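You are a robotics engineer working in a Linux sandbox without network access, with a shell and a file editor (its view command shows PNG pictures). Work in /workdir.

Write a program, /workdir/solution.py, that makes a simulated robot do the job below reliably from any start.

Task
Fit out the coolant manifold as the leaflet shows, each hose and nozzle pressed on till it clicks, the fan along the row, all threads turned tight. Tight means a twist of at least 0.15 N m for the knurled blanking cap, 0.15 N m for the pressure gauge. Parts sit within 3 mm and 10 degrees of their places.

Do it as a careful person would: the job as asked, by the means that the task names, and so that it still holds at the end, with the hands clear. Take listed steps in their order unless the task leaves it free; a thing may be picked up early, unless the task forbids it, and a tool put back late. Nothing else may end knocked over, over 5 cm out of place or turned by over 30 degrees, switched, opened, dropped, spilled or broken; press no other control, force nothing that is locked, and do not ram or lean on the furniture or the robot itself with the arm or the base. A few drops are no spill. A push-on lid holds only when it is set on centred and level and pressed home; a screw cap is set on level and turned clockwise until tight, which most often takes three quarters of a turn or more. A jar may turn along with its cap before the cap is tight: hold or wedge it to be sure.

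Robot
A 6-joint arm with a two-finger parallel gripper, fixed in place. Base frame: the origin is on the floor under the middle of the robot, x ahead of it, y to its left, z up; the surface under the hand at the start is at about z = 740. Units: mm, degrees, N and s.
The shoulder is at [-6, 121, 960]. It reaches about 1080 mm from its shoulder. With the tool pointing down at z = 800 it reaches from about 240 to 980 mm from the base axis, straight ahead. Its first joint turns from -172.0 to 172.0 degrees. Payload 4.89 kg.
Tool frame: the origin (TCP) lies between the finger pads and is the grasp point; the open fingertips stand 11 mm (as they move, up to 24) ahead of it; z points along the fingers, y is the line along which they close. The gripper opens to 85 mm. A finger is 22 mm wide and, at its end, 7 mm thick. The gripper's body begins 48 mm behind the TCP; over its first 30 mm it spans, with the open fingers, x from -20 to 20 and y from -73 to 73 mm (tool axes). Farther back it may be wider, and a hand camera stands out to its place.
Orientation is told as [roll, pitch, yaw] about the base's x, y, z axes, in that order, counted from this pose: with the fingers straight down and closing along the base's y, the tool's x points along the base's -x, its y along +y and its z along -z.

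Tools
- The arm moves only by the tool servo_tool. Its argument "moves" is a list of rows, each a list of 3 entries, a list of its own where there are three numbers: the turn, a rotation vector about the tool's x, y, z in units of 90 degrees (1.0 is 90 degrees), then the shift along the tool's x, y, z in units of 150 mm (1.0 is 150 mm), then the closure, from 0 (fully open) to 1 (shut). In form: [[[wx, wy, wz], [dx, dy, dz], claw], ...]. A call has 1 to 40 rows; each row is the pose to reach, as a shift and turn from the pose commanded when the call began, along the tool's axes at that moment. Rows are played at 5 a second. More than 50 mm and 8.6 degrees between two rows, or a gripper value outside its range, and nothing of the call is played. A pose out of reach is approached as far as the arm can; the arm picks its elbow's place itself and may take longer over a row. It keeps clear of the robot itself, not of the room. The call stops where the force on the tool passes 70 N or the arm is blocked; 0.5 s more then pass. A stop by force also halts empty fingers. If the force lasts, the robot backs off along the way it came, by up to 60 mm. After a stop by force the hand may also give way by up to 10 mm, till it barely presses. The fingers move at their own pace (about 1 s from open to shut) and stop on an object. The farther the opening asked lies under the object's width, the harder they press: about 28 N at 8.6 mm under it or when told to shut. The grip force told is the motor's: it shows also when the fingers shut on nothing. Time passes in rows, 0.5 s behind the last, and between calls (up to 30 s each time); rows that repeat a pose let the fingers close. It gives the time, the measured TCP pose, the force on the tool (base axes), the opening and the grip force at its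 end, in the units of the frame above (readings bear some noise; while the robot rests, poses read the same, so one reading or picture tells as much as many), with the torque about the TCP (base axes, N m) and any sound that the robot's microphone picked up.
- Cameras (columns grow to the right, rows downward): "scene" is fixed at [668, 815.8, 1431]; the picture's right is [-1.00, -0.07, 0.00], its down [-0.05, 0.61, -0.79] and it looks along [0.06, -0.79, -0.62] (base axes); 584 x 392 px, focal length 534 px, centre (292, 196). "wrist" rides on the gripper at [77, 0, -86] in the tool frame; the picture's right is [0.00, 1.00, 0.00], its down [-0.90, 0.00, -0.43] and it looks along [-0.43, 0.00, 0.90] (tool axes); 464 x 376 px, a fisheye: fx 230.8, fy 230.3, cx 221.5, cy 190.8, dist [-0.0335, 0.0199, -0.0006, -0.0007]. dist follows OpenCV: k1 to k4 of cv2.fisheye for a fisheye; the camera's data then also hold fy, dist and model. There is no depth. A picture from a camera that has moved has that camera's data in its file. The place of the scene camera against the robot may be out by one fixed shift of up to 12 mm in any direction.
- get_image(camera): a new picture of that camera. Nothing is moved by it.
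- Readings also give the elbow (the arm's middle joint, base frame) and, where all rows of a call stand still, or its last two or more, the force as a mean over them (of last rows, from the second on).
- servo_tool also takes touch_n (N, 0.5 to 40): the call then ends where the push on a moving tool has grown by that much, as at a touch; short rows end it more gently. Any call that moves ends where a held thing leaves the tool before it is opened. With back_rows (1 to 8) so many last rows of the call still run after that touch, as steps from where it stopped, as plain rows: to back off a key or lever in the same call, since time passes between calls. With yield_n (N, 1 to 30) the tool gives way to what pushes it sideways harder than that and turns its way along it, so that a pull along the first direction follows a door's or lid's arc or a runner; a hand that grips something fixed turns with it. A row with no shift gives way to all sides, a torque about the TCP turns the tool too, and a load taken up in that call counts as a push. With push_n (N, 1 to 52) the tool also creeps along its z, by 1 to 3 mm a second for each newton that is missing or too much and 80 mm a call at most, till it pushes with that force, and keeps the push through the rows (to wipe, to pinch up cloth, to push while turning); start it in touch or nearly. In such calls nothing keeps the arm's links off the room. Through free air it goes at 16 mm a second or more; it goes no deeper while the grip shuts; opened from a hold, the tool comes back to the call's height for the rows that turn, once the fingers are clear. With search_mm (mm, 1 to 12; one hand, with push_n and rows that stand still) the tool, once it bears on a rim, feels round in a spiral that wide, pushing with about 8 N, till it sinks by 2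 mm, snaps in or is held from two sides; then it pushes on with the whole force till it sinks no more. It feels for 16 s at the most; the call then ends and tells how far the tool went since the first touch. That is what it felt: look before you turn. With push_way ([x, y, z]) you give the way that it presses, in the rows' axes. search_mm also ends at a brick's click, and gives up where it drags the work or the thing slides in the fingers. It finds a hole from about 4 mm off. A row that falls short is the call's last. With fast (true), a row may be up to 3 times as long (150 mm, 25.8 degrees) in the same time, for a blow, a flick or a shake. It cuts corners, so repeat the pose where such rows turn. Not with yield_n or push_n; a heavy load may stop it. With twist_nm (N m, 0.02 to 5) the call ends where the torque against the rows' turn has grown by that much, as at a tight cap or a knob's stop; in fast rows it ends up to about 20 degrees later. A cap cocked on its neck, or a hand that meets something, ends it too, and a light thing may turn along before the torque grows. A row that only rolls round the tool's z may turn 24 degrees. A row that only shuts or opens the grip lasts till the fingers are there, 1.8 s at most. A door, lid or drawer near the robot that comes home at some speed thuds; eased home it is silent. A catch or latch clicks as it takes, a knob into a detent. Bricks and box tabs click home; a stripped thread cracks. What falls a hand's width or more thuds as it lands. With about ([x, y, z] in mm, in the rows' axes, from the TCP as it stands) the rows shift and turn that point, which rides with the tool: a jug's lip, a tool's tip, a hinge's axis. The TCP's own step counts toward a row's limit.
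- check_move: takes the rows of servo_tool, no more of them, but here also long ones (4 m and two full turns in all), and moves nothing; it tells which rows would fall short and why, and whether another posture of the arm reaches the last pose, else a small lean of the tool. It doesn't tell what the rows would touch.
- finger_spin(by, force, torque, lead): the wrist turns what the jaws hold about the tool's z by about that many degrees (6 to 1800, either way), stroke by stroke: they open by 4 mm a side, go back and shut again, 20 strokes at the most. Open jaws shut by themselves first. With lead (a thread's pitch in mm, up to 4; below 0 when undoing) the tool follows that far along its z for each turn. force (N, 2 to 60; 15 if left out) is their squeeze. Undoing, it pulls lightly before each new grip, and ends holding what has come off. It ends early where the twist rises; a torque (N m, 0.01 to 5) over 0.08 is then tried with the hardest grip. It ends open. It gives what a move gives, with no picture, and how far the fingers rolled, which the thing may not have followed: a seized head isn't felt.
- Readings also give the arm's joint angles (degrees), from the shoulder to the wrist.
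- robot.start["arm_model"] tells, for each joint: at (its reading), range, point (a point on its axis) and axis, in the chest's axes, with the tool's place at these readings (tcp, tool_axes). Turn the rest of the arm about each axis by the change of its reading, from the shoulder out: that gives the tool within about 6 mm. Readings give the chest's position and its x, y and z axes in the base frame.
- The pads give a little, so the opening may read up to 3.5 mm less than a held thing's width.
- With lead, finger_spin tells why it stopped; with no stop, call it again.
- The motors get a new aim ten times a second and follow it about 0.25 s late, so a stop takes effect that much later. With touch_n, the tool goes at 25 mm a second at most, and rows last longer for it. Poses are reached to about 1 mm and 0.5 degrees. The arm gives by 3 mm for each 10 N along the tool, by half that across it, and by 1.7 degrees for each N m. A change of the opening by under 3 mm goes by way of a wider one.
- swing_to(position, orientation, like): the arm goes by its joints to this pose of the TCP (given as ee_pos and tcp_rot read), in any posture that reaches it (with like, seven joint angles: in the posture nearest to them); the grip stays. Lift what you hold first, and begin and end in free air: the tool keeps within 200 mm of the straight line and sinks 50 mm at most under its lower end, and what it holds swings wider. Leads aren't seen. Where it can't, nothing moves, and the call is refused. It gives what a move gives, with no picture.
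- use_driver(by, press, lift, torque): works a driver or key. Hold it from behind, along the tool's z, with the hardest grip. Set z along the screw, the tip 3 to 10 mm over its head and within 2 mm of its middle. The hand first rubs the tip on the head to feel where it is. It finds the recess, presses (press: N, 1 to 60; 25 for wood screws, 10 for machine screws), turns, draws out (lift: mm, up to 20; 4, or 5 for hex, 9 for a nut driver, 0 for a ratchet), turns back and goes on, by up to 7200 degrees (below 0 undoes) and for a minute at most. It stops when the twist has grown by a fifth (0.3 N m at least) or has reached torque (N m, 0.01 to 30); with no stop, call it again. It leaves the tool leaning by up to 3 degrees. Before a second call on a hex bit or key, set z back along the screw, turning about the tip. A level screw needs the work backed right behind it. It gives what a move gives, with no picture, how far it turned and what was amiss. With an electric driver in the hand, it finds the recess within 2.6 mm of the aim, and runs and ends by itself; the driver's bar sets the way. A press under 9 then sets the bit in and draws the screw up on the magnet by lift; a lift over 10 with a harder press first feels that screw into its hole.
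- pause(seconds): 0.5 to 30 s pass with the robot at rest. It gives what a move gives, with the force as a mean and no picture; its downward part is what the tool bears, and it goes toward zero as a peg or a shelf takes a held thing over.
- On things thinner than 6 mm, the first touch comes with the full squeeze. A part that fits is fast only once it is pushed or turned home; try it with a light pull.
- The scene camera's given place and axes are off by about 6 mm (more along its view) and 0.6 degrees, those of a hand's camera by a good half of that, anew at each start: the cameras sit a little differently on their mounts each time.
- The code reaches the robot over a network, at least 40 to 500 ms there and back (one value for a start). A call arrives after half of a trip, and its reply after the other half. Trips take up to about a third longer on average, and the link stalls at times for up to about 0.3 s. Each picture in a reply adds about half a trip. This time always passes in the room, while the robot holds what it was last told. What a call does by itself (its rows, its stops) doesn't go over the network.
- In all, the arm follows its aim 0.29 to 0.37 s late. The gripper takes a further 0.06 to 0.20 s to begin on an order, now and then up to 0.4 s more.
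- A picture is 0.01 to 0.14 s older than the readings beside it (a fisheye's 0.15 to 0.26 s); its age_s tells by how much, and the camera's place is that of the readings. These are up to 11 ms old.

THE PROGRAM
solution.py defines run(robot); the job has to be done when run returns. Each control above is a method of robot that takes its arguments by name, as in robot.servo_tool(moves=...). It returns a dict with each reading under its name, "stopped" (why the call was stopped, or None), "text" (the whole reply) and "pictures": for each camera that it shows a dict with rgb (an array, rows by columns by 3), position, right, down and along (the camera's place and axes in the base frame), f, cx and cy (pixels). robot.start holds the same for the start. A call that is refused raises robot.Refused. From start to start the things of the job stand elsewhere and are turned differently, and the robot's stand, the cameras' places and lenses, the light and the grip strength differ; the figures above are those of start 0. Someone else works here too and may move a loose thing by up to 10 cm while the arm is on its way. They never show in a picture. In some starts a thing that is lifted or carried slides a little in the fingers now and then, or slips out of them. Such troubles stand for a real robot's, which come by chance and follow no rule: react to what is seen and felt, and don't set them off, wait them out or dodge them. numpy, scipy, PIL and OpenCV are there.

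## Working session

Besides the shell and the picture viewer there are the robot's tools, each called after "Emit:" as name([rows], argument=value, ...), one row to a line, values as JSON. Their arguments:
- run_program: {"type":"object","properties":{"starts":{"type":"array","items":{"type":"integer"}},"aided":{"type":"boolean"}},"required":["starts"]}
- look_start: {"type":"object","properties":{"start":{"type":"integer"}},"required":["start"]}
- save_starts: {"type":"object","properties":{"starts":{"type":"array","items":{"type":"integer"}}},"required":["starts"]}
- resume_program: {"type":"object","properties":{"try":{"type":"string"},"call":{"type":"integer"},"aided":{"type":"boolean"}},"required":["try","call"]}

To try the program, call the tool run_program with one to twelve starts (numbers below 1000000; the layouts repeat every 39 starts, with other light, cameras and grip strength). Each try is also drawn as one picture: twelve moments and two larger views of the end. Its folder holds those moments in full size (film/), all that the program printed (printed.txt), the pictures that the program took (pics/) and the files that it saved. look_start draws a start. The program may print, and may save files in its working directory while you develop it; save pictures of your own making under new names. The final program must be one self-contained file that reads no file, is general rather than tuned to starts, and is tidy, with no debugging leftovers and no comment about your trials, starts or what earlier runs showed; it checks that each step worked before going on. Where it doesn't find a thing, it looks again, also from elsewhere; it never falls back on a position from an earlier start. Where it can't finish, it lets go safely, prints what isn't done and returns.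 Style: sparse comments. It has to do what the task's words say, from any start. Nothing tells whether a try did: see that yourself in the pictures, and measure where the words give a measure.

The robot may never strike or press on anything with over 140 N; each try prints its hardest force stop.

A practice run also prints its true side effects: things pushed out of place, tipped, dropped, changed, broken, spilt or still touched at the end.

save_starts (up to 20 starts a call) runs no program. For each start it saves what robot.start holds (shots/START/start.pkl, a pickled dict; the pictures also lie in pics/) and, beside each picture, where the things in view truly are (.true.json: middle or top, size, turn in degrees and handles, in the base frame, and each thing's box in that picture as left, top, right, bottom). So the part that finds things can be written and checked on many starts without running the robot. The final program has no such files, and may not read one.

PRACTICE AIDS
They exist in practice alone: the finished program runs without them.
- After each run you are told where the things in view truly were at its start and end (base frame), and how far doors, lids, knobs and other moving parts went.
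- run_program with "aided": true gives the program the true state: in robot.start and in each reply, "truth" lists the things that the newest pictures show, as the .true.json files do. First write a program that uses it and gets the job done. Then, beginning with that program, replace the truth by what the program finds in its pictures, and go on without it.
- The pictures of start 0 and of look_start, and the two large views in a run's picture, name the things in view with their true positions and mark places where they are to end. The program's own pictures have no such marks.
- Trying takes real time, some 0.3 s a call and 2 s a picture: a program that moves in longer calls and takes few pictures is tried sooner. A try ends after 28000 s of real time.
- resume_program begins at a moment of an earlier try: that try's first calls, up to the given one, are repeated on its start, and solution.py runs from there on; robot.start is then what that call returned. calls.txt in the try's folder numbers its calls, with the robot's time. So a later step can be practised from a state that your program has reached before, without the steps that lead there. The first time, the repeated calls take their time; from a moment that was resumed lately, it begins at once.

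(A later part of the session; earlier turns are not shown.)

```bash
cd /workdir && cat src/c_see.py src/d_scene.py
```

```text
# ---------------------------------------------------------------- pictures

# Ranges of log brightness, log(red / green) and log(blue / green), counted from the table's.
TINTS = {
    "red": [(-3, 1), (0.65, 3), (-0.7, 0)],
    "purple": [(-2, 1), (0.3, 1), (0.25, 1.2)],
    "blue": [(-2, 1), (-0.9, 0.12), (0.22, 1.2)],
    "green": [(-2, 1), (-1.5, -0.18), (-1, -0.18)],
    "yellow": [(-2, 1), (0.2, 0.55), (-3, -0.68)],
    "black": [(-4, -1), (-0.15, 0.3), (-0.12, 0.1)],
    "gloss": [(-2, -0.7), (0.12, 0.3), (-0.1, 0.08)],
    "brass": [(-1.2, 1), (0.12, 0.42), (-0.7, -0.2)],
    "glare": [(0.65, 2), (0.12, 0.3), (-0.25, 0.1)],
    "grey": [(-0.65, -0.1), (0.11, 0.24), (-0.04, 0.08)],
    "white": [(-0.05, 2), (0.13, 0.28), (-0.14, 0.09)],
    "table": [(-0.5, 0.3), (-0.08, 0.06), (-0.05, 0.05)],
    "any": [(-9, 9)] * 3,
}
TINT_MARGIN = np.array([0.5, 0.07, 0.1], np.float32)


class Camera:
    """The hand camera: its lens, and its mount on the tool, which calibration corrects."""

    def __init__(self, picture, tool):
        self.focal = np.array([picture["f"], picture.get("fy", picture["f"])])
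        self.centre = np.array([picture["cx"], picture["cy"]])
        self.dist = picture["dist"]
        self.stated = between(tool, self.stated_pose(picture))
        self.mount, self.doubt = self.stated, 16
        rows, columns = np.shape(picture["rgb"])[:2]
        flat = (np.dstack(np.meshgrid(np.arange(columns), np.arange(rows))) - self.centre) / self.focal
        angles = np.linspace(0, 1.6, 400)
        off_axis = np.interp(np.linalg.norm(flat, axis=2), self.bent(angles), angles)
        self.rays = np.dstack([unit(flat) * np.sin(off_axis)[..., None], np.cos(off_axis)])
        self.lit = off_axis < 1.03

    @staticmethod
    def stated_pose(picture):
        T = pose(picture["position"])
        T[:3, :3] = Rotation.from_matrix(np.c_[picture["right"], picture["down"], picture["along"]]).as_matrix()
        return T

    def bent(self, t):
        return t * (1 + sum(k * t ** (2 * i + 2) for i, k in enumerate(self.dist)))

    def pixels(self, points):
        r = np.maximum(np.hypot(points[..., 0], points[..., 1]), 1e-9)
        scale = self.bent(np.minimum(np.arctan2(r, points[..., 2]), 1.6)) / r
        return self.centre + self.focal * points[..., :2] * scale[..., None]


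def sample(image, pixels, smooth=cv2.INTER_LINEAR):
    return cv2.remap(image, pixels.astype(np.float32), None, smooth)


def grown(mask, by):
    disc = cv2.getStructuringElement(cv2.MORPH_ELLIPSE, (2 * abs(by) + 1,) * 2)
    return (cv2.dilate if by > 0 else cv2.erode)(mask.astype(np.uint8), disc) > 0


class View:
    def __init__(self, camera, picture, tool, width):
        self.camera, self.width = camera, width
        self.tool = camera.stated_pose(picture) @ np.linalg.inv(camera.stated)
        self.tool[:3, 3] = tool[:3, 3]
        self.rgb = np.asarray(picture["rgb"], np.float32)
        self.refresh()
        self.tint, self.matches, self.change = self.table_tint(), {}, None

    def refresh(self):
        hand = [apply(self.tool, p) for p in hand_pieces(round(self.width))[:11]]
        self.free = self.camera.lit & ~self.mask(hand, self.camera.doubt)

    def without(self, pieces):
        view = copy(self)
        view.free = self.free & ~self.mask(pieces, 2)
        return view

    @property
    def pose(self):
        return self.tool @ self.camera.mount

    def project(self, points):
        T = self.pose
        return self.camera.pixels((points - T[:3, 3]) @ T[:3, :3])

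    def on_level(self, z):
        """Where each pixel's ray meets the level z."""
        T = self.pose
        rays = self.camera.rays @ T[:3, :3].T
        return T[:3, 3] + rays * ((z - T[2, 3]) / np.minimum(rays[..., 2:], -1e-3))

    def sees(self, points):
        return sample(self.free.astype(np.uint8), self.project(points)[None], cv2.INTER_NEAREST)[0] > 0

    def hulls(self, pieces):
        """Each piece's outline: its corners in space, and on a plane square to the line of sight."""
        T = self.pose
        along = unit(np.vstack(pieces).mean(0) - T[:3, 3])
        across = unit(np.cross(T[:3, 1], along))
        axes = np.c_[across, np.cross(along, across), along]
        for piece in pieces:
            q = (piece - T[:3, 3]) @ axes
            flat = self.camera.focal[0] * q[:, :2] / np.maximum(q[:, 2:], 1)
            order = cv2.convexHull(flat.astype(np.float32), returnPoints=False)[:, 0]
            yield piece[order], flat[order]

    def polygons(self, pieces):
        for piece in pieces:
            corners, _ = next(self.hulls([piece]))
            if len(corners) < 12:
                shares = np.linspace(0, 1, 8, endpoint=False)[None, :, None]
                corners = (corners[:, None] * (1 - shares) + np.roll(corners, -1, 0)[:, None] * shares)
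            yield self.project(corners.reshape(-1, 3))

    def mask(self, pieces, grow=0):
        canvas = np.zeros(self.rgb.shape[:2], np.uint8)
        for polygon in self.polygons(pieces):
            cv2.fillPoly(canvas, [np.round(polygon * 8).astype(np.int32)], 1, shift=3)
        return grown(canvas, grow)

    def outline(self, pieces, step=2.0):
        """Points in space on the silhouette of the pieces, and its outward normals in the picture."""
        hulls = list(self.hulls(pieces))
        points, tangents = [], []
        for k, (corners, flat) in enumerate(hulls):
            edges, flat_edges = np.roll(corners, -1, 0) - corners, np.roll(flat, -1, 0) - flat
            ends = np.r_[0, np.cumsum(np.linalg.norm(flat_edges, axis=1))]
            place = np.interp(np.arange(step / 2, ends[-1], step), ends, np.arange(len(ends)))
            i, share = place.astype(int), (place % 1)[:, None]
            spots, open_ = flat[i] + share * flat_edges[i], np.ones(len(i), bool)
            for _, other in hulls[:k] + hulls[k + 1:]:
                out = unit(np.roll(other, -1, 0) - other)[:, ::-1] * (1, -1)
                open_ &= (spots @ out.T - (other * out).sum(1)).max(1) > 0.05
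            points.append((corners[i] + share * edges[i])[open_])
            tangents.append(unit(edges[i])[open_])
        points, tangents = np.vstack(points), np.vstack(tangents)
        return points, unit(self.project(points + 0.05 * tangents) - self.project(points))[:, ::-1] * (1, -1)

    def edges(self, pieces, reach):
        """Pairs silhouette points with the colour edges that lie within reach pixels of them."""
        points, normals = self.outline(pieces)
        pixels = self.project(points)
        offsets = np.arange(-reach - 1.25, reach + 1.26, 0.25)
        if not len(points):
            return points, normals, pixels
        grid = pixels[:, None] + offsets[None, :, None] * normals[:, None]
        colour = sample(self.rgb, grid, cv2.INTER_CUBIC)
        colour -= 0.7 * colour.mean(2, keepdims=True)
        change = np.linalg.norm(colour[:, 8:] - colour[:, :-8], axis=2)
        before, at, after, offsets = change[:, :-2], change[:, 1:-1], change[:, 2:], offsets[5:-5]
        free = sample(self.free.astype(np.uint8), grid[:, 5:-5], cv2.INTER_NEAREST) > 0
        strength = at * ((at >= before) & (at > after) & free) * np.exp(-0.5 * (offsets / reach) ** 2)
        best = np.arange(len(points)), strength.argmax(1)
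        bend = np.minimum(before[best] - 2 * at[best] + after[best], -1e-6)
        found = offsets[best[1]] + np.clip((before[best] - after[best]) / bend, -1, 1) / 8
        good = (strength[best] > 4) & free[:, len(offsets) // 2]
        return points[good], normals[good], (pixels + found[:, None] * normals)[good]

    def table_tint(self):
        """Log brightness and two log colour ratios, all counted from the table's."""
        spots = self.on_level(TABLE)
        red, green, blue = np.log(self.rgb + 4).transpose(2, 0, 1)
        tint = np.dstack([(red + green + blue) / 3, red - green, blue - green])
        near = self.free & (np.abs(spots[..., 0] - 720) < 420) & (np.abs(spots[..., 1]) < 560)
        samples = tint[near if near.any() else self.free]
        tint -= np.median(samples[samples[:, 1] < np.percentile(samples[:, 1], 20) + 0.08], axis=0)
        tint[(self.rgb.max(2) > 245) & (self.rgb.min(2) > 220)] = 0.7, 0.2, 0
        return tint

    def likeness(self, colours):
        """From 0 to 1, how well each pixel matches any of the colours."""
        for colour in set(colours.split()) - set(self.matches):
            low, high = np.array(TINTS[colour], np.float32).T
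            outside = (np.maximum(low - self.tint, self.tint - high) / TINT_MARGIN).max(2)
            self.matches[colour] = np.clip(1 - outside, 0, 1)
        return np.max([self.matches[colour] for colour in colours.split()], axis=0)

    def compare(self, earlier):
        """Notes where the picture differs from one taken earlier from the same place."""
        now = np.log(self.rgb + 20)
        then = np.log(sample(earlier.rgb, earlier.project(self.on_level(TABLE + BLOCK_HEIGHT))) + 20)
        then += np.median((now - then)[self.free], axis=0)
        beyond = np.maximum(cv2.erode(then, np.ones((3, 3))) - now, now - cv2.dilate(then, np.ones((3, 3))))
        self.change = np.clip(cv2.blur(np.maximum(beyond.max(2), 0), (3, 3)) / 0.06 - 0.5, 0, 1)


def align(views, shapes, start, slack, reaches, camera=None):
    """Moves the pose start till the shapes' silhouettes lie on the views' edges.

    shapes(view) lists the groups of pieces to outline. slack bounds the shifts along and the turns about the pose's own axes; 0 holds one fixed.
    With a camera, its mount is fitted too. Returns the pose and the share of the outline that fits.
    """
    slack = np.r_[slack, [8, 8, 8, 0.7, 0.7, 0.7] if camera else [0] * 6]
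    x = np.zeros(12)

    def current(values):
        x[slack > 0] = values
        if camera:
            camera.mount = camera.stated @ pose(x[6:9], x[9:])
        return start @ pose(x[:3], x[3:6])

    def misses(values):
        T = current(values)
        rows = [((view.project(apply(T, points)) - pixels) * normals).sum(1)
                for view, points, normals, pixels in pairs]
        return np.concatenate(rows + [0.3 * values / slack[slack > 0]])

    if camera:
        error = between(camera.stated, camera.mount)
        x[6:] = np.r_[error[:3, 3], turn_of(error)]
    values = x[slack > 0]
    for reach in reaches:
        T, pairs = current(values), []
        for view in views:
            found = [view.edges([apply(T, p) for p in pieces], reach) for pieces in shapes(view)]
            points, normals, pixels = (np.vstack(column) for column in zip(*found))
            pairs.append((view, apply(np.linalg.inv(T), points), normals, pixels))
        miss = misses(values)
        slopes = np.column_stack([misses(values + 0.01 * e) - miss for e in np.eye(len(values))]) / 0.01
        step = np.zeros(len(values))
        for scale in np.geomspace(reach / 2, max(0.35, reach / 6), 6):
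            weights = 1 / (1 + ((miss + slopes @ step) / scale) ** 2)
            weights[-len(values):] = 1
            step = -np.linalg.solve(slopes.T * weights @ slopes, slopes.T * weights @ miss)
        values = values + step
    close = (np.abs(misses(values)[:-len(values)]) < 0.8).sum()
    T = current(values)
    total = sum(view.sees(view.outline([apply(T, p) for p in pieces])[0]).sum()
                for view in views for pieces in shapes(view))
    return T, close / max(total, 1)


class Plan:
    """A grid of 3 mm cells over the table, for finding the large flat things."""
    XS, YS = np.arange(330, 1300, 3.0), np.arange(-650, 650, 3.0)

    @classmethod
    def covers(cls, spot):
        return cls.XS[0] < spot[0] < cls.XS[-1] and cls.YS[0] < spot[1] < cls.YS[-1]

    @classmethod
    def of(cls, views, images, z):
        cells = np.dstack([*np.meshgrid(cls.XS, cls.YS), np.full((len(cls.YS), len(cls.XS)), z)])
        total, count = 0, 0
        for view, image in zip(views, images):
            pixels = view.project(cells)
            total = total + sample((image * view.free).astype(np.float32), pixels)
            count = count + sample(view.free.astype(np.float32), pixels)
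        return total / np.maximum(count, 1)

    @classmethod
    def best(cls, layers, radius, yaws):
        """layers pair a plan with a function of (x, y) that gives the cells to be high and to be low."""
        X, Y = np.meshgrid(*[np.arange(-(radius // 3), radius // 3 + 1) * 3.0] * 2)
        found = []
        for yaw in yaws:
            c, s = np.cos(np.radians(yaw)), np.sin(np.radians(yaw))
            score = 0
            for plan, pattern in layers:
                high, low = pattern(c * X + s * Y, c * Y - s * X)
                kernel = (high / high.sum() - low / low.sum()).astype(np.float32)
                score = score + cv2.filter2D(plan, -1, kernel, borderType=cv2.BORDER_CONSTANT)
            j, i = np.unravel_index(score.argmax(), score.shape)
            found.append((score[j, i], pose((cls.XS[i], cls.YS[j], TABLE), yaw * UP)))
        return max(found, key=lambda f: f[0])


def rectangle(half_x, half_y):
    def pattern(x, y):
        outside = np.maximum(abs(x) - half_x, abs(y) - half_y)
        return outside < 0, (outside > 3) & (outside < 15)
    return pattern


class Scene:
    """What stands where on the table."""

    def __init__(self):
        self.manifold, self.ports = make_manifold(), make_ports()
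        self.holder, self.leaflet, self.parts = make_holder(), make_leaflet(), make_parts()

    def things(self, *but):
        everything = [self.manifold, self.ports, self.holder, self.leaflet, *self.parts]
        return [thing for thing in everything if thing.pose is not None and thing not in but]

    def loose(self, *but):
        return [part for part in self.parts if part in self.things(*but) and not part.fitted]

    def points(self, *but):
        return np.vstack([np.zeros((0, 3))] + [apply(thing.pose, thing.skin) for thing in self.things(*but)])

    def seat(self, part):
        return self.manifold.pose @ part.seat

    def on_port(self, part):
        off = between(self.seat(part), part.pose)
        return np.linalg.norm(off[:3, 3] - 4 * UP) < 9 and off[2, 2] > 0.9

    def screens(self, part, T, eye):
        """The pieces of other things that hide the part at pose T from the eye, and the share they hide."""
        corners = np.vstack(part.pieces)
        corners = apply(T, corners[corners[:, :2] @ apply(np.linalg.inv(T), eye)[:2] >= 0][::3])
        pieces, hidden = [], np.zeros(len(corners), bool)
        for other in self.things(part):
            back = np.linalg.inv(other.pose)
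            hits = crossed(other.faces, apply(back, eye), apply(back, corners))
            hidden |= hits.any(0)
            pieces += [apply(other.pose, piece) for piece, hit in zip(other.pieces, hits) if hit.any()]
        return pieces, hidden.mean()

    def gain(self, view, thing):
        """From -1 to 1, how much each pixel speaks for the thing, given the others."""
        likeness = view.likeness(thing.colours)
        known, covered = np.zeros_like(likeness), np.zeros(likeness.shape, bool)
        for other in self.things(thing):
            mask = view.mask(other.placed(), 2)
            known[mask] = np.maximum(known, view.likeness(other.colours))[mask]
            covered |= mask
        if view.change is not None:
            likeness, known = likeness * np.maximum(view.change, 1 - known), 0
        return np.where(covered, likeness * (1.3 - known) - 0.3, 2 * likeness - 1) * view.free

    def find_manifold(self, views):
        def ports(x, y):
            on_port = np.any([np.hypot(x - px, y - py) < 11 for px, py in STUDS + NIPPLES], axis=0)
            return on_port, rectangle(51, 109)(x, y)[0] & ~on_port

        body = Plan.of(views, [1 - view.likeness("table") for view in views], TABLE + BLOCK_HEIGHT)
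        brass = Plan.of(views, [view.likeness("brass") for view in views], TABLE + SEAT_HEIGHT)
        score, T = Plan.best([(body, rectangle(51, 109)), (brass, ports)], 140, range(-180, 180, 4))
        self.manifold.pose = self.ports.pose = T if score > 0.9 else None

    def measure_manifold(self, views, camera, fine):
        """Fits the manifold's place and the camera's mount together; returns the share that fits."""
        shapes = [[block(51, 109, BLOCK_HEIGHT, BLOCK_HEIGHT)]] + [port_pieces(p) for p in STUDS + NIPPLES if fine]
        slack, reaches = ([5, 5, 0, 0, 0, 3], (4, 2, 2)) if fine else ([30, 30, 0, 0, 0, 10], (12, 8, 4, 2))
        T, fit = align(views, lambda view: shapes, self.manifold.pose, slack, reaches, camera)
        self.manifold.pose = self.ports.pose = T
        return fit

    def find_furniture(self, views):
        def foot_of_card(x, y):
            beside = (abs(x - 5) < 15) & (abs(abs(y) - 245) < 20)
            return (abs(x - 15) < 15) & (abs(y) < 205), (abs(x + 15) < 12) & (abs(y) < 205) | beside

        self.holder.pose = self.leaflet.pose = None
        pale = [view.likeness("white grey") * ~view.mask(self.manifold.placed(), 2) for view in views]
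        score, T = Plan.best([(Plan.of(views, pale, TABLE), foot_of_card)], 270, range(-46, 47, 2))
        self.leaflet.pose = T if score > 0.4 else None
        plan = Plan.of(views, [np.maximum(self.gain(view, self.holder), 0) for view in views], TABLE + PLATE_HEIGHT)
        score, T = Plan.best([(plan, rectangle(55, 55))], 100, range(0, 90, 4))
        if score > 0.4:
            face = [[block(55, 55, PLATE_HEIGHT, PLATE_HEIGHT)]]
            self.holder.pose, _ = align(views, lambda view: face, T, [6, 6, 0, 0, 0, 5], (4, 2))

    def bears(self, spot):
        """Whether a thing can rest with its foot at this spot."""
        for thing in (self.manifold, self.holder):
            if thing.pose is not None:
                beyond = abs(apply(np.linalg.inv(thing.pose), spot)) - thing.pieces[0].max(0)
                if beyond[:2].max() < 0:
                    return abs(beyond[2]) < 1
        return spot[2] == TABLE

    def guesses(self, part, view, gain):
        """Resting poses that put the part on the likeliest patches of a view."""
        patches = cv2.morphologyEx((gain > 0.2).astype(np.uint8), cv2.MORPH_CLOSE, np.ones((3, 3)))
        _, labels, stats, _ = cv2.connectedComponentsWithStats(patches)
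        origin, ranked = view.pose[:3, 3], []
        for label in np.flatnonzero(stats[1:, 4] >= 20) + 1:
            rays = view.camera.rays[labels == label] @ view.pose[:3, :3].T
            spots = origin + rays * ((TABLE + 12 - origin[2]) / np.minimum(rays[:, 2:], -0.1))
            spot = spots.mean(0)
            size = len(rays) * (np.linalg.norm(spot - origin) / view.camera.focal[0]) ** 2
            misfit = abs(np.log(size / part.shadow))
            if misfit < 1.6 and Plan.covers(spot):
                ranked.append((misfit, spot, heading(np.linalg.eigh(np.cov(spots[:, :2].T))[1][:, 1])))
        for _, spot, course in sorted(ranked, key=lambda patch: patch[0])[:5]:
            rests = [(0, [0] if part.round else range(0, 180, 30)),
                     (part.lying_tilt, course + np.arange(0, 360, 180 if part.height > 50 else 45)),
                     (180, [0] if part.height < 35 else [])]
            for (tilt, turns), level in product(rests, (TABLE, TABLE + PLATE_HEIGHT, TABLE + BLOCK_HEIGHT)):
                rest = part.rest(tilt)
                z = level + apply(rest, part.middle)[2]
                x, y, _ = origin + (spot - origin) * (z - origin[2]) / (spot[2] - origin[2])
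                if self.bears(np.array([x, y, level])):
                    yield from (pose((x, y, level), turn * UP) @ rest for turn in turns)

    def find(self, part, views):
        """Looks for the part in the views; returns its pose or None."""
        match, guesses = Match(self, part, views), {}
        for view, gain in zip(views, match.gains):
            for T in self.guesses(part, view, gain):
                guesses.setdefault((*np.round(T[:3, 3] / 6), *np.round(T[:3, :3].ravel() * 2)), T)
        ranked = sorted(guesses.values(), key=match.total, reverse=True)
        found = []
        for low, high, count, favour in ((0.9, 2, 2, 1.15), (-0.9, 0.9, 4, 1), (-2, -0.9, 1, 1)):
            for T in [T for T in ranked if low < T[2, 2] < high][:count]:
                T, fit = match.settle(match.climb(T, ON_LEVEL), ON_LEVEL)
                found.append((match.total(T) * (0.5 + fit) * favour, T, fit))
        found.sort(key=lambda f: -f[0])
        on_port = shifted(self.seat(part), 5 * UP)
        for T in [T for _, T, _ in found[:3]] + ([on_port] if match.total(on_port) > 0 else []):
            T, fit = match.settle(match.climb(match.climb(T, FREE), FREE), FREE)
            if lowest(T, part.pieces) > TABLE - 3:
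                found.append((match.total(T) * (0.5 + fit) * 0.88, T, fit))
        for _, T, fit in sorted(found, key=lambda f: -f[0]):
            total, agreement, seen = match.rate(T)
            part.info = (round(match.total(T)), round(float(agreement), 2), round(float(seen), 2), round(float(fit), 2), len(guesses))  #D
            if total > 150 and agreement > 0.3 and seen > 0.25 and fit > 0.45:
                return match.right_way_up(T)
        return None

    def find_parts(self, parts, views):
        """The plainest colours go first, as each find helps to tell the rest apart."""
        for part in parts:
            part.pose = None
        for part in sorted(parts, key=lambda p: (list(TINTS).index(p.colours.split()[0]), -len(p.colours))):
            part.pose = self.find(part, views)
            print(f"   found {part.name} {getattr(part, 'info', 0)}", part.pose is not None and (apply(part.pose, part.middle).round(), round(angle(part.pose[:3, 2], UP)), ERR(part, part.pose)))  #D

    def missing(self, views):
        """The loose parts whose places show plainly without them."""
        rated = [(part, *Match(self, part, views, part.pose).rate(part.pose)) for part in self.loose()]
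        return [part for part, total, agreement, seen in rated if total < -20 and agreement < -0.2 and seen > 0.5]


# The ways in which a part may be off, as shifts along and turns about three axes.
FREE, ON_LEVEL = np.array([8, 8, 8, 25, 25, 25]), np.array([8, 8, 0, 0, 0, 25])
IN_FINGERS, ON_SEAT = np.array([5, 0.7, 5, 0, 10, 0]), np.array([4, 4, 1, 6, 6, 10])


class Match:
    """Weighs poses of one part against some views, leaving out what hides it where it is expected."""

    def __init__(self, scene, part, views, expected=None):
        self.part, self.views, self.hidden = part, views, 0
        if expected is not None:
            screens = [scene.screens(part, expected, view.pose[:3, 3]) for view in views]
            self.views = [view.without(pieces) for view, (pieces, _) in zip(views, screens)]
            self.hidden = min(share for _, share in screens)
        self.gains = [scene.gain(view, part) for view in self.views]

    def rate(self, T):
        """The summed gain over the silhouettes, the share of it that agrees, and the share seen."""
        inside, spill = [], 0
        for view, gain in zip(self.views, self.gains):
            mask = view.mask(self.part.placed(T))
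            x, y, width, height = cv2.boundingRect(mask.astype(np.uint8))
            window = np.s_[max(y - 5, 0):y + height + 5, max(x - 5, 0):x + width + 5]
            mask, gain = mask[window], gain[window]
            inside.append(gain[grown(mask, -1)])
            spill += np.maximum(gain[grown(mask, 4) & ~grown(mask, 1)], 0).sum()
        inside = np.concatenate(inside)
        total, weight = inside.sum() - 0.7 * spill, np.abs(inside).sum()
        return total, total / (weight + 15), weight / (len(inside) + 1)

    def total(self, T):
        return self.rate(T)[0]

    def climb(self, T, slack):
        """Tries steps each way about the part's middle and keeps those that gain."""
        best = self.total(T)
        for scale, step, sign in product((0.75, 0.35), np.diag(slack)[slack > 0], (1, -1)):
            about = pose(apply(T, self.part.middle))
            trial = about @ pose(sign * scale * step[:3], sign * scale * step[3:]) @ between(about, T)
            best, T = max((best, T), (self.total(trial), trial), key=lambda pair: pair[0])
        return T

    def settle(self, T, slack, frame=None, reaches=(4, 2.5, 2)):
        """Shifts and turns the part about its middle, or in a frame, till its outline fits; returns pose and fit."""
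        frame = pose(apply(T, self.part.middle)) if frame is None else frame
        rest = between(frame, T)

        def shapes(view):
            return [[apply(rest, piece) for piece in self.part.contour(T, view.pose[:3, 3])]]

        frame, fit = align(self.views, shapes, frame, slack, reaches)
        return frame @ rest, fit

    def right_way_up(self, T):
        """A cap's outline is the same either way up; its bore shows as a dark middle."""
        def bore(T):
            contrasts = []
            for view in self.views:
                ring, disc = (apply(T, rings(radii, 12)) for radii in ([(8.5, 0), (9.5, 0)], [(3, 0), (4.8, 0)]))
                if angle(-T[:3, 2], view.pose[:3, 3] - T[:3, 3]) < 72 and view.sees(disc).all():
                    light = [sample(view.tint[..., 0], view.project(points)[None]).mean() for points in (ring, disc)]
                    contrasts.append(light[0] - light[1])
            print('      bore', np.round(contrasts, 2))  #D
            return np.mean(contrasts) if contrasts else 0.1

        if "cap" not in self.part.name:
            return T
        return max(T, T @ pose(2 * self.part.middle, (0, 180, 0)), key=bore)
```

```bash
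cd /workdir && cat src/e_plan.py src/z_dev.py tr.sh; ls runs; sh tr.sh 016_start29 fine | head -40
```

```text
# ---------------------------------------------------------------- planning

def backed(T, by):
    return T @ pose((0, 0, -by))


def tilt(T):
    return angle(T[:3, 2], -UP)


def clearance(T, width, points, load=()):
    """The least gap between the points and the arm, the hand or the load (points in the tool's frame)."""
    posture = Posture(T)
    if not posture.possible:
        return -np.inf
    local = apply(np.linalg.inv(T), points)
    near = (np.abs(local - (10, 0, -60)) < (115, 105, 175)).all(1)
    gaps = [posture.gap(points[::7]), gap(hand_faces(width), local[near]),
            lowest(T, hand_pieces(width)[10:]) - TABLE]
    return min(gaps + [gap(faces, local[near]) for faces in load])


class Grasp:
    """Fingers across a part's axis: spun about it, slanted from it, set off to one side or raised.

    tool is the tool's pose in the part's frame; rest is how the part is to be set down, if it has to be.
    """

    def __init__(self, part, spin, slant=0, offset=0, rise=0, rest=None):
        side = np.sin(np.radians(slant))
        tips = pose(turn=spin * UP) @ tool_pose((10 * side + offset, 0, part.grip + 9 * abs(side) + rise), 0, slant)
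        local = apply(np.linalg.inv(tips), part.skin)
        between_pads = (local[:, 2] < 3) & (np.abs(local[:, 0]) < PAD_HALF + 3)
        self.part, self.rest = part, part.rest(0) if rest is None else rest
        self.slant = slant  #D
        self.width = round(2 * np.abs(local[between_pads, 1]).max(initial=5))
        self.opening = self.width + 12
        self.tool = backed(tips, fingertip(self.width))
        self.awkward = abs(offset) / 2 + abs(rise) / 12 + abs(self.width - part.width) / 2
        for at in () if rest is None else (part.pose, rest):
            short = lowest(at, part.pieces) + 1.8 - lowest(at @ self.tool, hand_pieces(self.width))
            self.tool = shifted(self.tool, max(short, 0) * at[2, :3])

    def standoff(self, at):
        """How far to draw the tool back till the fingertips are well over the part."""
        T, top = at @ self.tool, apply(at, self.part.skin)[:, 2].max()
        return (top + 25 - lowest(T, hand_pieces(self.opening))) / -T[2, 2]

    def hover(self, at):
        return backed(at @ self.tool, self.standoff(at))

    def room(self, at, points, enough=12):
        """The least clearance on the way in to the part at this pose."""
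        T = at @ self.tool
        if not Posture(shifted(T, 20 * UP)).possible:
            return -np.inf
        above = points[points[:, 2] > lowest(at, self.part.pieces) + 0.7]
        for step in [T] + line(T, self.hover(at), 15, eased=False):
            enough = min(enough, clearance(step, self.opening, above))
            if enough < 0:
                break
        return enough


class Planner:
    LEAST_ROOM = 3

    def __init__(self, scene, camera):
        self.scene, self.camera = scene, camera

    def merit(self, grasp, points):
        """Counts the room round the hand, a plain grip and a clear view of the part."""
        part = grasp.part
        room = grasp.room(part.pose, points)
        if room < self.LEAST_ROOM:
            return -np.inf
        _, hidden = self.scene.screens(part, part.pose, (part.pose @ grasp.tool @ self.camera.mount)[:3, 3])
        return room - grasp.awkward - 8 * hidden

    def grasp_from_above(self, part, points=None):
        """The best grasp along an upright part's axis, or None."""
        if angle(part.pose[:3, 2], UP) > 8 and not self.scene.on_port(part):
            return None
        points = self.scene.points(part) if points is None else points
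        spins = range(0, 360, 10) if part.round else (90, 270)
        grasps = [Grasp(part, spin, offset=offset) for spin, offset in product(spins, [0] if part.screwed else [0, 4, -4])]
        merits = [self.merit(grasp, points) - abs(Posture(part.pose @ grasp.tool).roll + 60) / 100 for grasp in grasps]
        return grasps[np.argmax(merits)] if max(merits) > -np.inf else None

    def handy(self, part):
        """Whether the part can still be gripped from above when its turn comes."""
        earlier = self.scene.parts[:self.scene.parts.index(part)]
        points = [self.scene.points(*self.scene.parts)] + [apply(self.scene.seat(p), p.skin) for p in earlier]
        return self.grasp_from_above(part, np.vstack(points)) is not None

    def seats(self, part):
        return [self.scene.seat(part) @ pose(turn=turn * UP) for turn in range(0, 360, 10 if part.round else 180)]

    def seating(self, grasp):
        """The part's pose on its seat that leaves the hand most room, above all from what is fixed."""
        part = grasp.part
        if self.scene.on_port(part):
            return min(self.seats(part), key=lambda T: angle(T[:3, 0], part.pose[:3, 0]))
        points, fixed = self.scene.points(part), self.scene.points(*self.scene.loose())
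        return max(self.seats(part), key=lambda T: 10 * grasp.room(T, fixed, 5) + grasp.room(T, points, 15)
                   - abs(Posture(T @ grasp.tool).roll + 90) / 100)

    def in_the_way(self, grasp, seat):
        """A loose part that the hand would touch at the seat, or while it turns there."""
        turns, margin = (self.seats(grasp.part), 7) if grasp.part.screwed else ([seat], self.LEAST_ROOM)
        for other in self.scene.loose(grasp.part):
            points = apply(other.pose, other.skin)
            if apart(other.pose, seat) < 140 and any(-np.inf < grasp.room(T, points) < margin for T in turns):
                return other
        return None

    def free_spots(self, part):
        points = self.scene.points(part)

        def merit(spot):
            return (min(np.linalg.norm(points[:, :2] - spot[:2], axis=1).min(), 120)
                    - np.linalg.norm(spot - part.pose[:3, 3]) / 20)

        spots = np.array(list(product(range(560, 801, 40), range(-360, 361, 40), [TABLE])))
        return sorted(spots, key=merit, reverse=True)[:12:3]

    def place(self, grasp):
        """A free place to set the gripped part down, best with its top toward the robot, or None."""
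        points, rest = self.scene.points(grasp.part), grasp.rest
        for spot in self.free_spots(grasp.part):
            if abs(rest[2, 2]) < 0.9:
                best = heading(spot) + 180 - heading(rest[:3, 2])
            else:
                best = heading((grasp.part.pose @ grasp.tool)[:3, 1]) - heading((rest @ grasp.tool)[:3, 1])
            for turn in sorted(range(-180, 180, 20), key=abs):
                place = pose(spot, (best + turn) * UP) @ rest
                if grasp.room(place, points) > 10:
                    return place
        return None

    def restaging(self, part, points):
        """A grasp that lets the part be set down upright, or as near to that as one move can; or None."""
        rises = {0, max(part.height - part.grip - 14, 0)}
        for rest_tilt, slants in ((0, (0, 15, 25, 35, 45, 55)), (part.lying_tilt, range(45, 150, 15)),
                                  (180, (150, 165, 180))):
            options = []
            for spin, slant, sign in product(range(0, 360, 15), slants, (1, -1)):
                rest = part.rest(sign * rest_tilt, -spin)
                ends = [at @ pose(turn=spin * UP) @ tool_pose((0, 0, 0), 0, sign * slant) for at in (part.pose, rest)]
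                steepest = max(map(tilt, ends))
                if steepest > 57 or abs(ends[0][2, 1]) > 0.2 or sign < 0 and slant == 0:
                    continue
                for offset, rise in product((0, 4, -4), rises):
                    grasp = Grasp(part, spin, sign * slant, offset, rise, rest)
                    options.append((self.merit(grasp, points) - steepest / 8, grasp))
            for merit, grasp in sorted(options, key=lambda option: -option[0])[:12]:
                if merit > -np.inf and self.place(grasp) is not None:
                    return grasp
        return None

    def route(self, A, B, width, part=None, hold=None):
        """Corners of a clear way: back along the fingers, across over the loose things, in along the fingers."""
        points = self.scene.points(part)
        load = [faces_of(part.placed(hold))] if part else []
        carried = hand_pieces(width) + (part.placed(hold) if part else [])
        needed = min([20] + [clearance(T, width, points, load) - 2 for T in (A, B) if Posture(T).possible])

        def raised(T, level):
            T = backed(T, max(level - lowest(T, carried), 0) / max(-T[2, 2], 0.5))
            inward = unit((Posture.SHOULDER - T[:3, 3]) * (1, 1, 0))
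            return next((shifted(T, d * inward) for d in range(0, 200, 5) if Posture(shifted(T, d * inward)).in_reach), T)

        def clear(corners):
            steps = (T for a, b in zip(corners, corners[1:]) for T in line(a, b, 14, eased=False))
            steps = dropwhile(lambda T: not Posture(T).possible, steps)
            return all(clearance(T, width, points, load) > needed for T in steps)

        track = np.linspace(A[:2, 3], B[:2, 3], 12)
        tops = [apply(p.pose, p.skin)[:, 2].max() for p in self.scene.loose(part)
                if np.linalg.norm(track - p.pose[:2, 3], axis=1).min() < 170]
        floor = max(tops, default=TABLE + 30) + 15 if np.linalg.norm(track[0] - track[-1]) > 30 else TABLE
        for detour in (False, True):
            for level in np.arange(floor, 1060, 25):
                a, b = raised(A, level), raised(B, level)
                via = tool_pose((560, (a[1, 3] + b[1, 3]) / 2, max(a[2, 3], b[2, 3])))
                corners = [A, a, via, b, B] if detour else [A, a, b, B]
                if clear(corners):
                    return corners
        raise Trouble("no clear way for the arm")

    def viewpoints(self, spot, distance=290, count=3):
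        """Clear tool poses that aim the hand camera at the spot from several sides."""
        points, found = self.scene.points(), []
        for turn in (0, 110, -110, 50, -50, 25, -25):
            for pitch in (0, 20, 35):
                T = tool_pose((0, 0, 0), heading(spot) + turn, pitch)
                T = shifted(T, spot - apply(T @ self.camera.mount, distance * UP))
                if clearance(T, FULL_WIDTH, points) > 30 and lowest(T, hand_pieces(FULL_WIDTH)) > TABLE + 60:
                    found.append((turn, T))
                    break
        return [T for _, T in sorted(found[:count], key=lambda f: f[0])]




# ======== development wrapper
import pickle, time, traceback
LOG = []
class Spy:
    def __init__(s, robot):
        s.r = robot; s.start = robot.start; s.Refused = robot.Refused; s.last = robot.start; s.n = 0; s.truth = robot.start.get('truth')
        SPY.append(s); s.keep(robot.start)
    def keep(s, o):
        for cam, c in o['pictures'].items():
            if cam != 'wrist': continue
            c = dict(c); c['rgb'] = cv2.imencode('.jpg', np.asarray(c['rgb'], np.uint8), [cv2.IMWRITE_JPEG_QUALITY, 98, cv2.IMWRITE_JPEG_SAMPLING_FACTOR, cv2.IMWRITE_JPEG_SAMPLING_FACTOR_444])[1]
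            LOG.append(dict(n=s.n, pic=c, ee_pos=s.last['ee_pos'], tcp_rot=s.last['tcp_rot'], gripper_width=s.last['gripper_width'], truth=o.get('truth'), tag=TAG[0], **(dict(held=JOB[0].held and JOB[0].held.name, hold=JOB[0].hold, mount=JOB[0].camera.mount, poses={t.name: t.pose for t in JOB[0].scene.things()}) if JOB else {})))
    def __getattr__(s, name):
        def f(**kw):
            o = getattr(s.r, name)(**kw); s.n += 1
            if 'ee_pos' in o: s.last = o
            if name == 'get_image':
                s.keep(o); s.truth = o.get('truth')
                return o
            k = {a: b for a, b in kw.items() if a != 'moves'}
            extra = [l for l in o['text'].split('\n') if not l.startswith(('chest', 'elbow', 'joint', 'clock', 'ee_pos', 'tcp_rot', 'force', 'mean force', 'ft_', 'grip'))]
            if 'ee_pos' in o and VERBOSE:
                print(f"  .{s.n} t{o['clock']:.0f} {name[:6]} {len(kw.get('moves', []))} {k or ''} {o['ee_pos']} {o['tcp_rot']} F{o.get('mean force', o['force'])} Tz{o['ft_torque'][2]} w{o['gripper_width']} g{o['grip_force']} {' | '.join(extra)[:170]}")
            return o
        return f
TAG = ['']; JOB = []; SPY = []
def true_of(part, at):
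    c = [t for t in SPY[0].truth or [] if t['name'] == part.name or ('cap' in part.name and 'cap' in t['name'])]
    return min(c, key=lambda t: np.linalg.norm(at - t['centre'])) if c else None
def ERR(part, T):
    m = apply(T, part.middle); t = true_of(part, m)
    return t and ((m - t['centre']).round(1), t['tilt'])
VERBOSE = True
TRACE = []
_print = print
def print(*a):
    TRACE.append(' '.join(map(str, a)).replace('array', '').replace('np.float64', ''))
_run = run
def run(robot):
    t = time.time(); c = time.process_time()
    try:
        _run(Spy(robot))
    finally:
        pickle.dump(LOG, open('log.pkl', 'wb'))
        open('trace.txt', 'w').write('\n'.join(TRACE) + '\n')
        _print(' / '.join(t[:60] for t in TRACE if not t.startswith((' ', '==')))[:900])
        _print('real', round(time.time() - t), 'cpu', round(time.process_time() - c), 'pics', len(LOG))
# usage: tr.sh folder 'part' [n]
awk -v p="== $2" 'index($0,"==")==1{on=(index($0,p)==1)} on' runs/$1/trace.txt | sed -E 's/; the commanded.*//; s/the force on the tool changed by as much as was asked/TOUCH/; s/stopped in row/r/; s/servo_ //; s/the tool went since the first touch//; s/it sank and bears.*/sank/; s/[][(){}'"'"']//g; s/ +/ /g' | grep -v -E 'w8[45]\.[0-9] g|bore' | cut -c1-160
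002_start1
004_start0
005_start0
006_start0
007_start0
008_start0
009_start0
010_start0
010_start1
010_start20
010_start4
011_start10
011_start2
011_start21
011_start22
011_start28
011_start3
011_start36
011_start5
011_start6
011_start7
011_start8
011_start9
012_start0
012_start1
013_start0
013_start1
013_start5
013_start7
014_start10
014_start2
014_start21
014_start28
015_start10
015_start2
015_start21
015_start28
016_start21
016_start29
016_start3
016_start36
== fine nozzle
 confirm fine nozzle fit 1.02 agree 0.94 seen 0.99 hid 0.00 shift 1.5 0.6 0. err 0.2, -0.3, 0. , 0
 .340 t1116 1 686.5, -181.6, 831.8 -0.2, 0.0, 28.9 F0.0, 0.02, 0.12 Tz0.02 w34.5 g0.1 
 .341 t1120 13 touch_n: 6 687.9, -180.5, 766.4 -0.2, 0.0, 28.9 F0.5, 0.0, -0.2 Tz-0.02 w34.5 g0.0 
 confirm fine nozzle fit 0.98 agree 0.97 seen 0.99 hid 0.00 shift -0.3 -0. 0. err -0.1, -0.3, 0. , 0
 .343 t1122 1 687.9, -180.5, 766.4 -0.2, 0.0, 28.9 F0.17, -0.03, -0.1 Tz-0.04 w23.3 g19.6 
 extent fine nozzle 208.7 279.4 fit 0.98 err 0.8, -0.2, -0. , 0
 .345 t1124 5 touch_n: 8 687.9, -181.1, 784.1 -0.2, 0.0, 28.9 F0.3, -0.1, -0.2 Tz0.0 w23.3 g19.7 
 .346 t1129 23 869.7, -66.7, 865.4 -0.2, 0.2, 87.2 F0.05, -0.14, -0.37 Tz0.0 w23.3 g19.8 
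 extent fine nozzle 208.1 279.7 fit 0.93 err -0.3, 0. , 0. , 0
 .348 t1132 7 touch_n: 6 870.2, -65.0, 849.8 -0.2, 0.2, 87.2 F-0.3, 0.2, -0.4 Tz-0.02 w23.3 g20.3 
 .349 t1134 16 touch_n: 3 870.0, -65.9, 839.6 -0.2, 0.2, 87.2 F0.5, 1.0, -1.0 Tz-0.01 w23.3 g19.5 r 9: TOUCH
 .350 t1140 5 push_n: 20, search_mm: 4 869.5, -65.6, 835.8 -1.3, 0.3, 87.1 F-1.31, 0.23, 7.19 Tz-0.01 w22.8 g19.9 : -0.5, 0.2, -2.2 | r 5: sank
 .351 t1147 5 push_n: 22, search_mm: 4 869.6, -64.9, 827.8 -1.2, 0.8, 86.4 F-2.09, -0.19, 8.8 Tz0.01 w22.6 g19.7 : 0.1, 0.4, -8.1 | heard: snap | r 5: sank
 .352 t1148 11 touch_n: 5 869.9, -64.9, 829.8 -1.4, 0.9, 86.4 F-2.7, -0.2, -0.6 Tz-0.01 w22.6 g19.9 r 3: TOUCH
 .353 t1149 1 869.7, -65.2, 828.0 -1.4, 0.9, 86.4 F-0.47, -0.02, -0.21 Tz0.01 w35.6 g0.0 
 .354 t1151 6 869.0, -63.2, 893.0 -1.4, 0.9, 86.4 F0.0, -0.1, -0.1 Tz0.01 w35.6 g0.0 
 inspect fine nozzle fit 0.95 rate 0.85 0.72 aside 0.3 turn -1. -0. -4. seat err -0.2, -0. , -2. , 1
 inspect pressure gauge fit 1.00 rate 0.74 0.08 aside 0.9 turn 0. 2. 3. seat err -0.2, -0. , -0.5, 0
 inspect left blanking cap fit 0.74 rate 0.8 0.11 aside 0.8 turn -3. 2. 1. seat err -0.2, -0. , -0.5, 0
 inspect right blanking cap fit 0.84 rate 0.84 0.11 aside 0.5 turn 1. -1. 2. seat err -0.3, -0. , -0.5, 0
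 inspect fan nozzle fit 0.90 rate 0.98 0.97 aside 0.3 turn -0. 0. 0. seat err -0.2, -0. , 0. , 0
 inspect wide nozzle fit 0.95 rate 0.97 0.39 aside 0.2 turn 1. 3. -0. seat err -0.2, -0. , -0.5, 3
 inspect bell nozzle fit 0.96 rate 0.99 0.84 aside 0.5 turn 2. 1. 1. seat err -1.3, -0. , -0.5, 2
 inspect fine nozzle fit 0.95 rate 0.85 0.72 aside 0.3 turn -1. -0. -4. seat err -0.2, -0. , -2. , 1
The manifold is fitted out.
```

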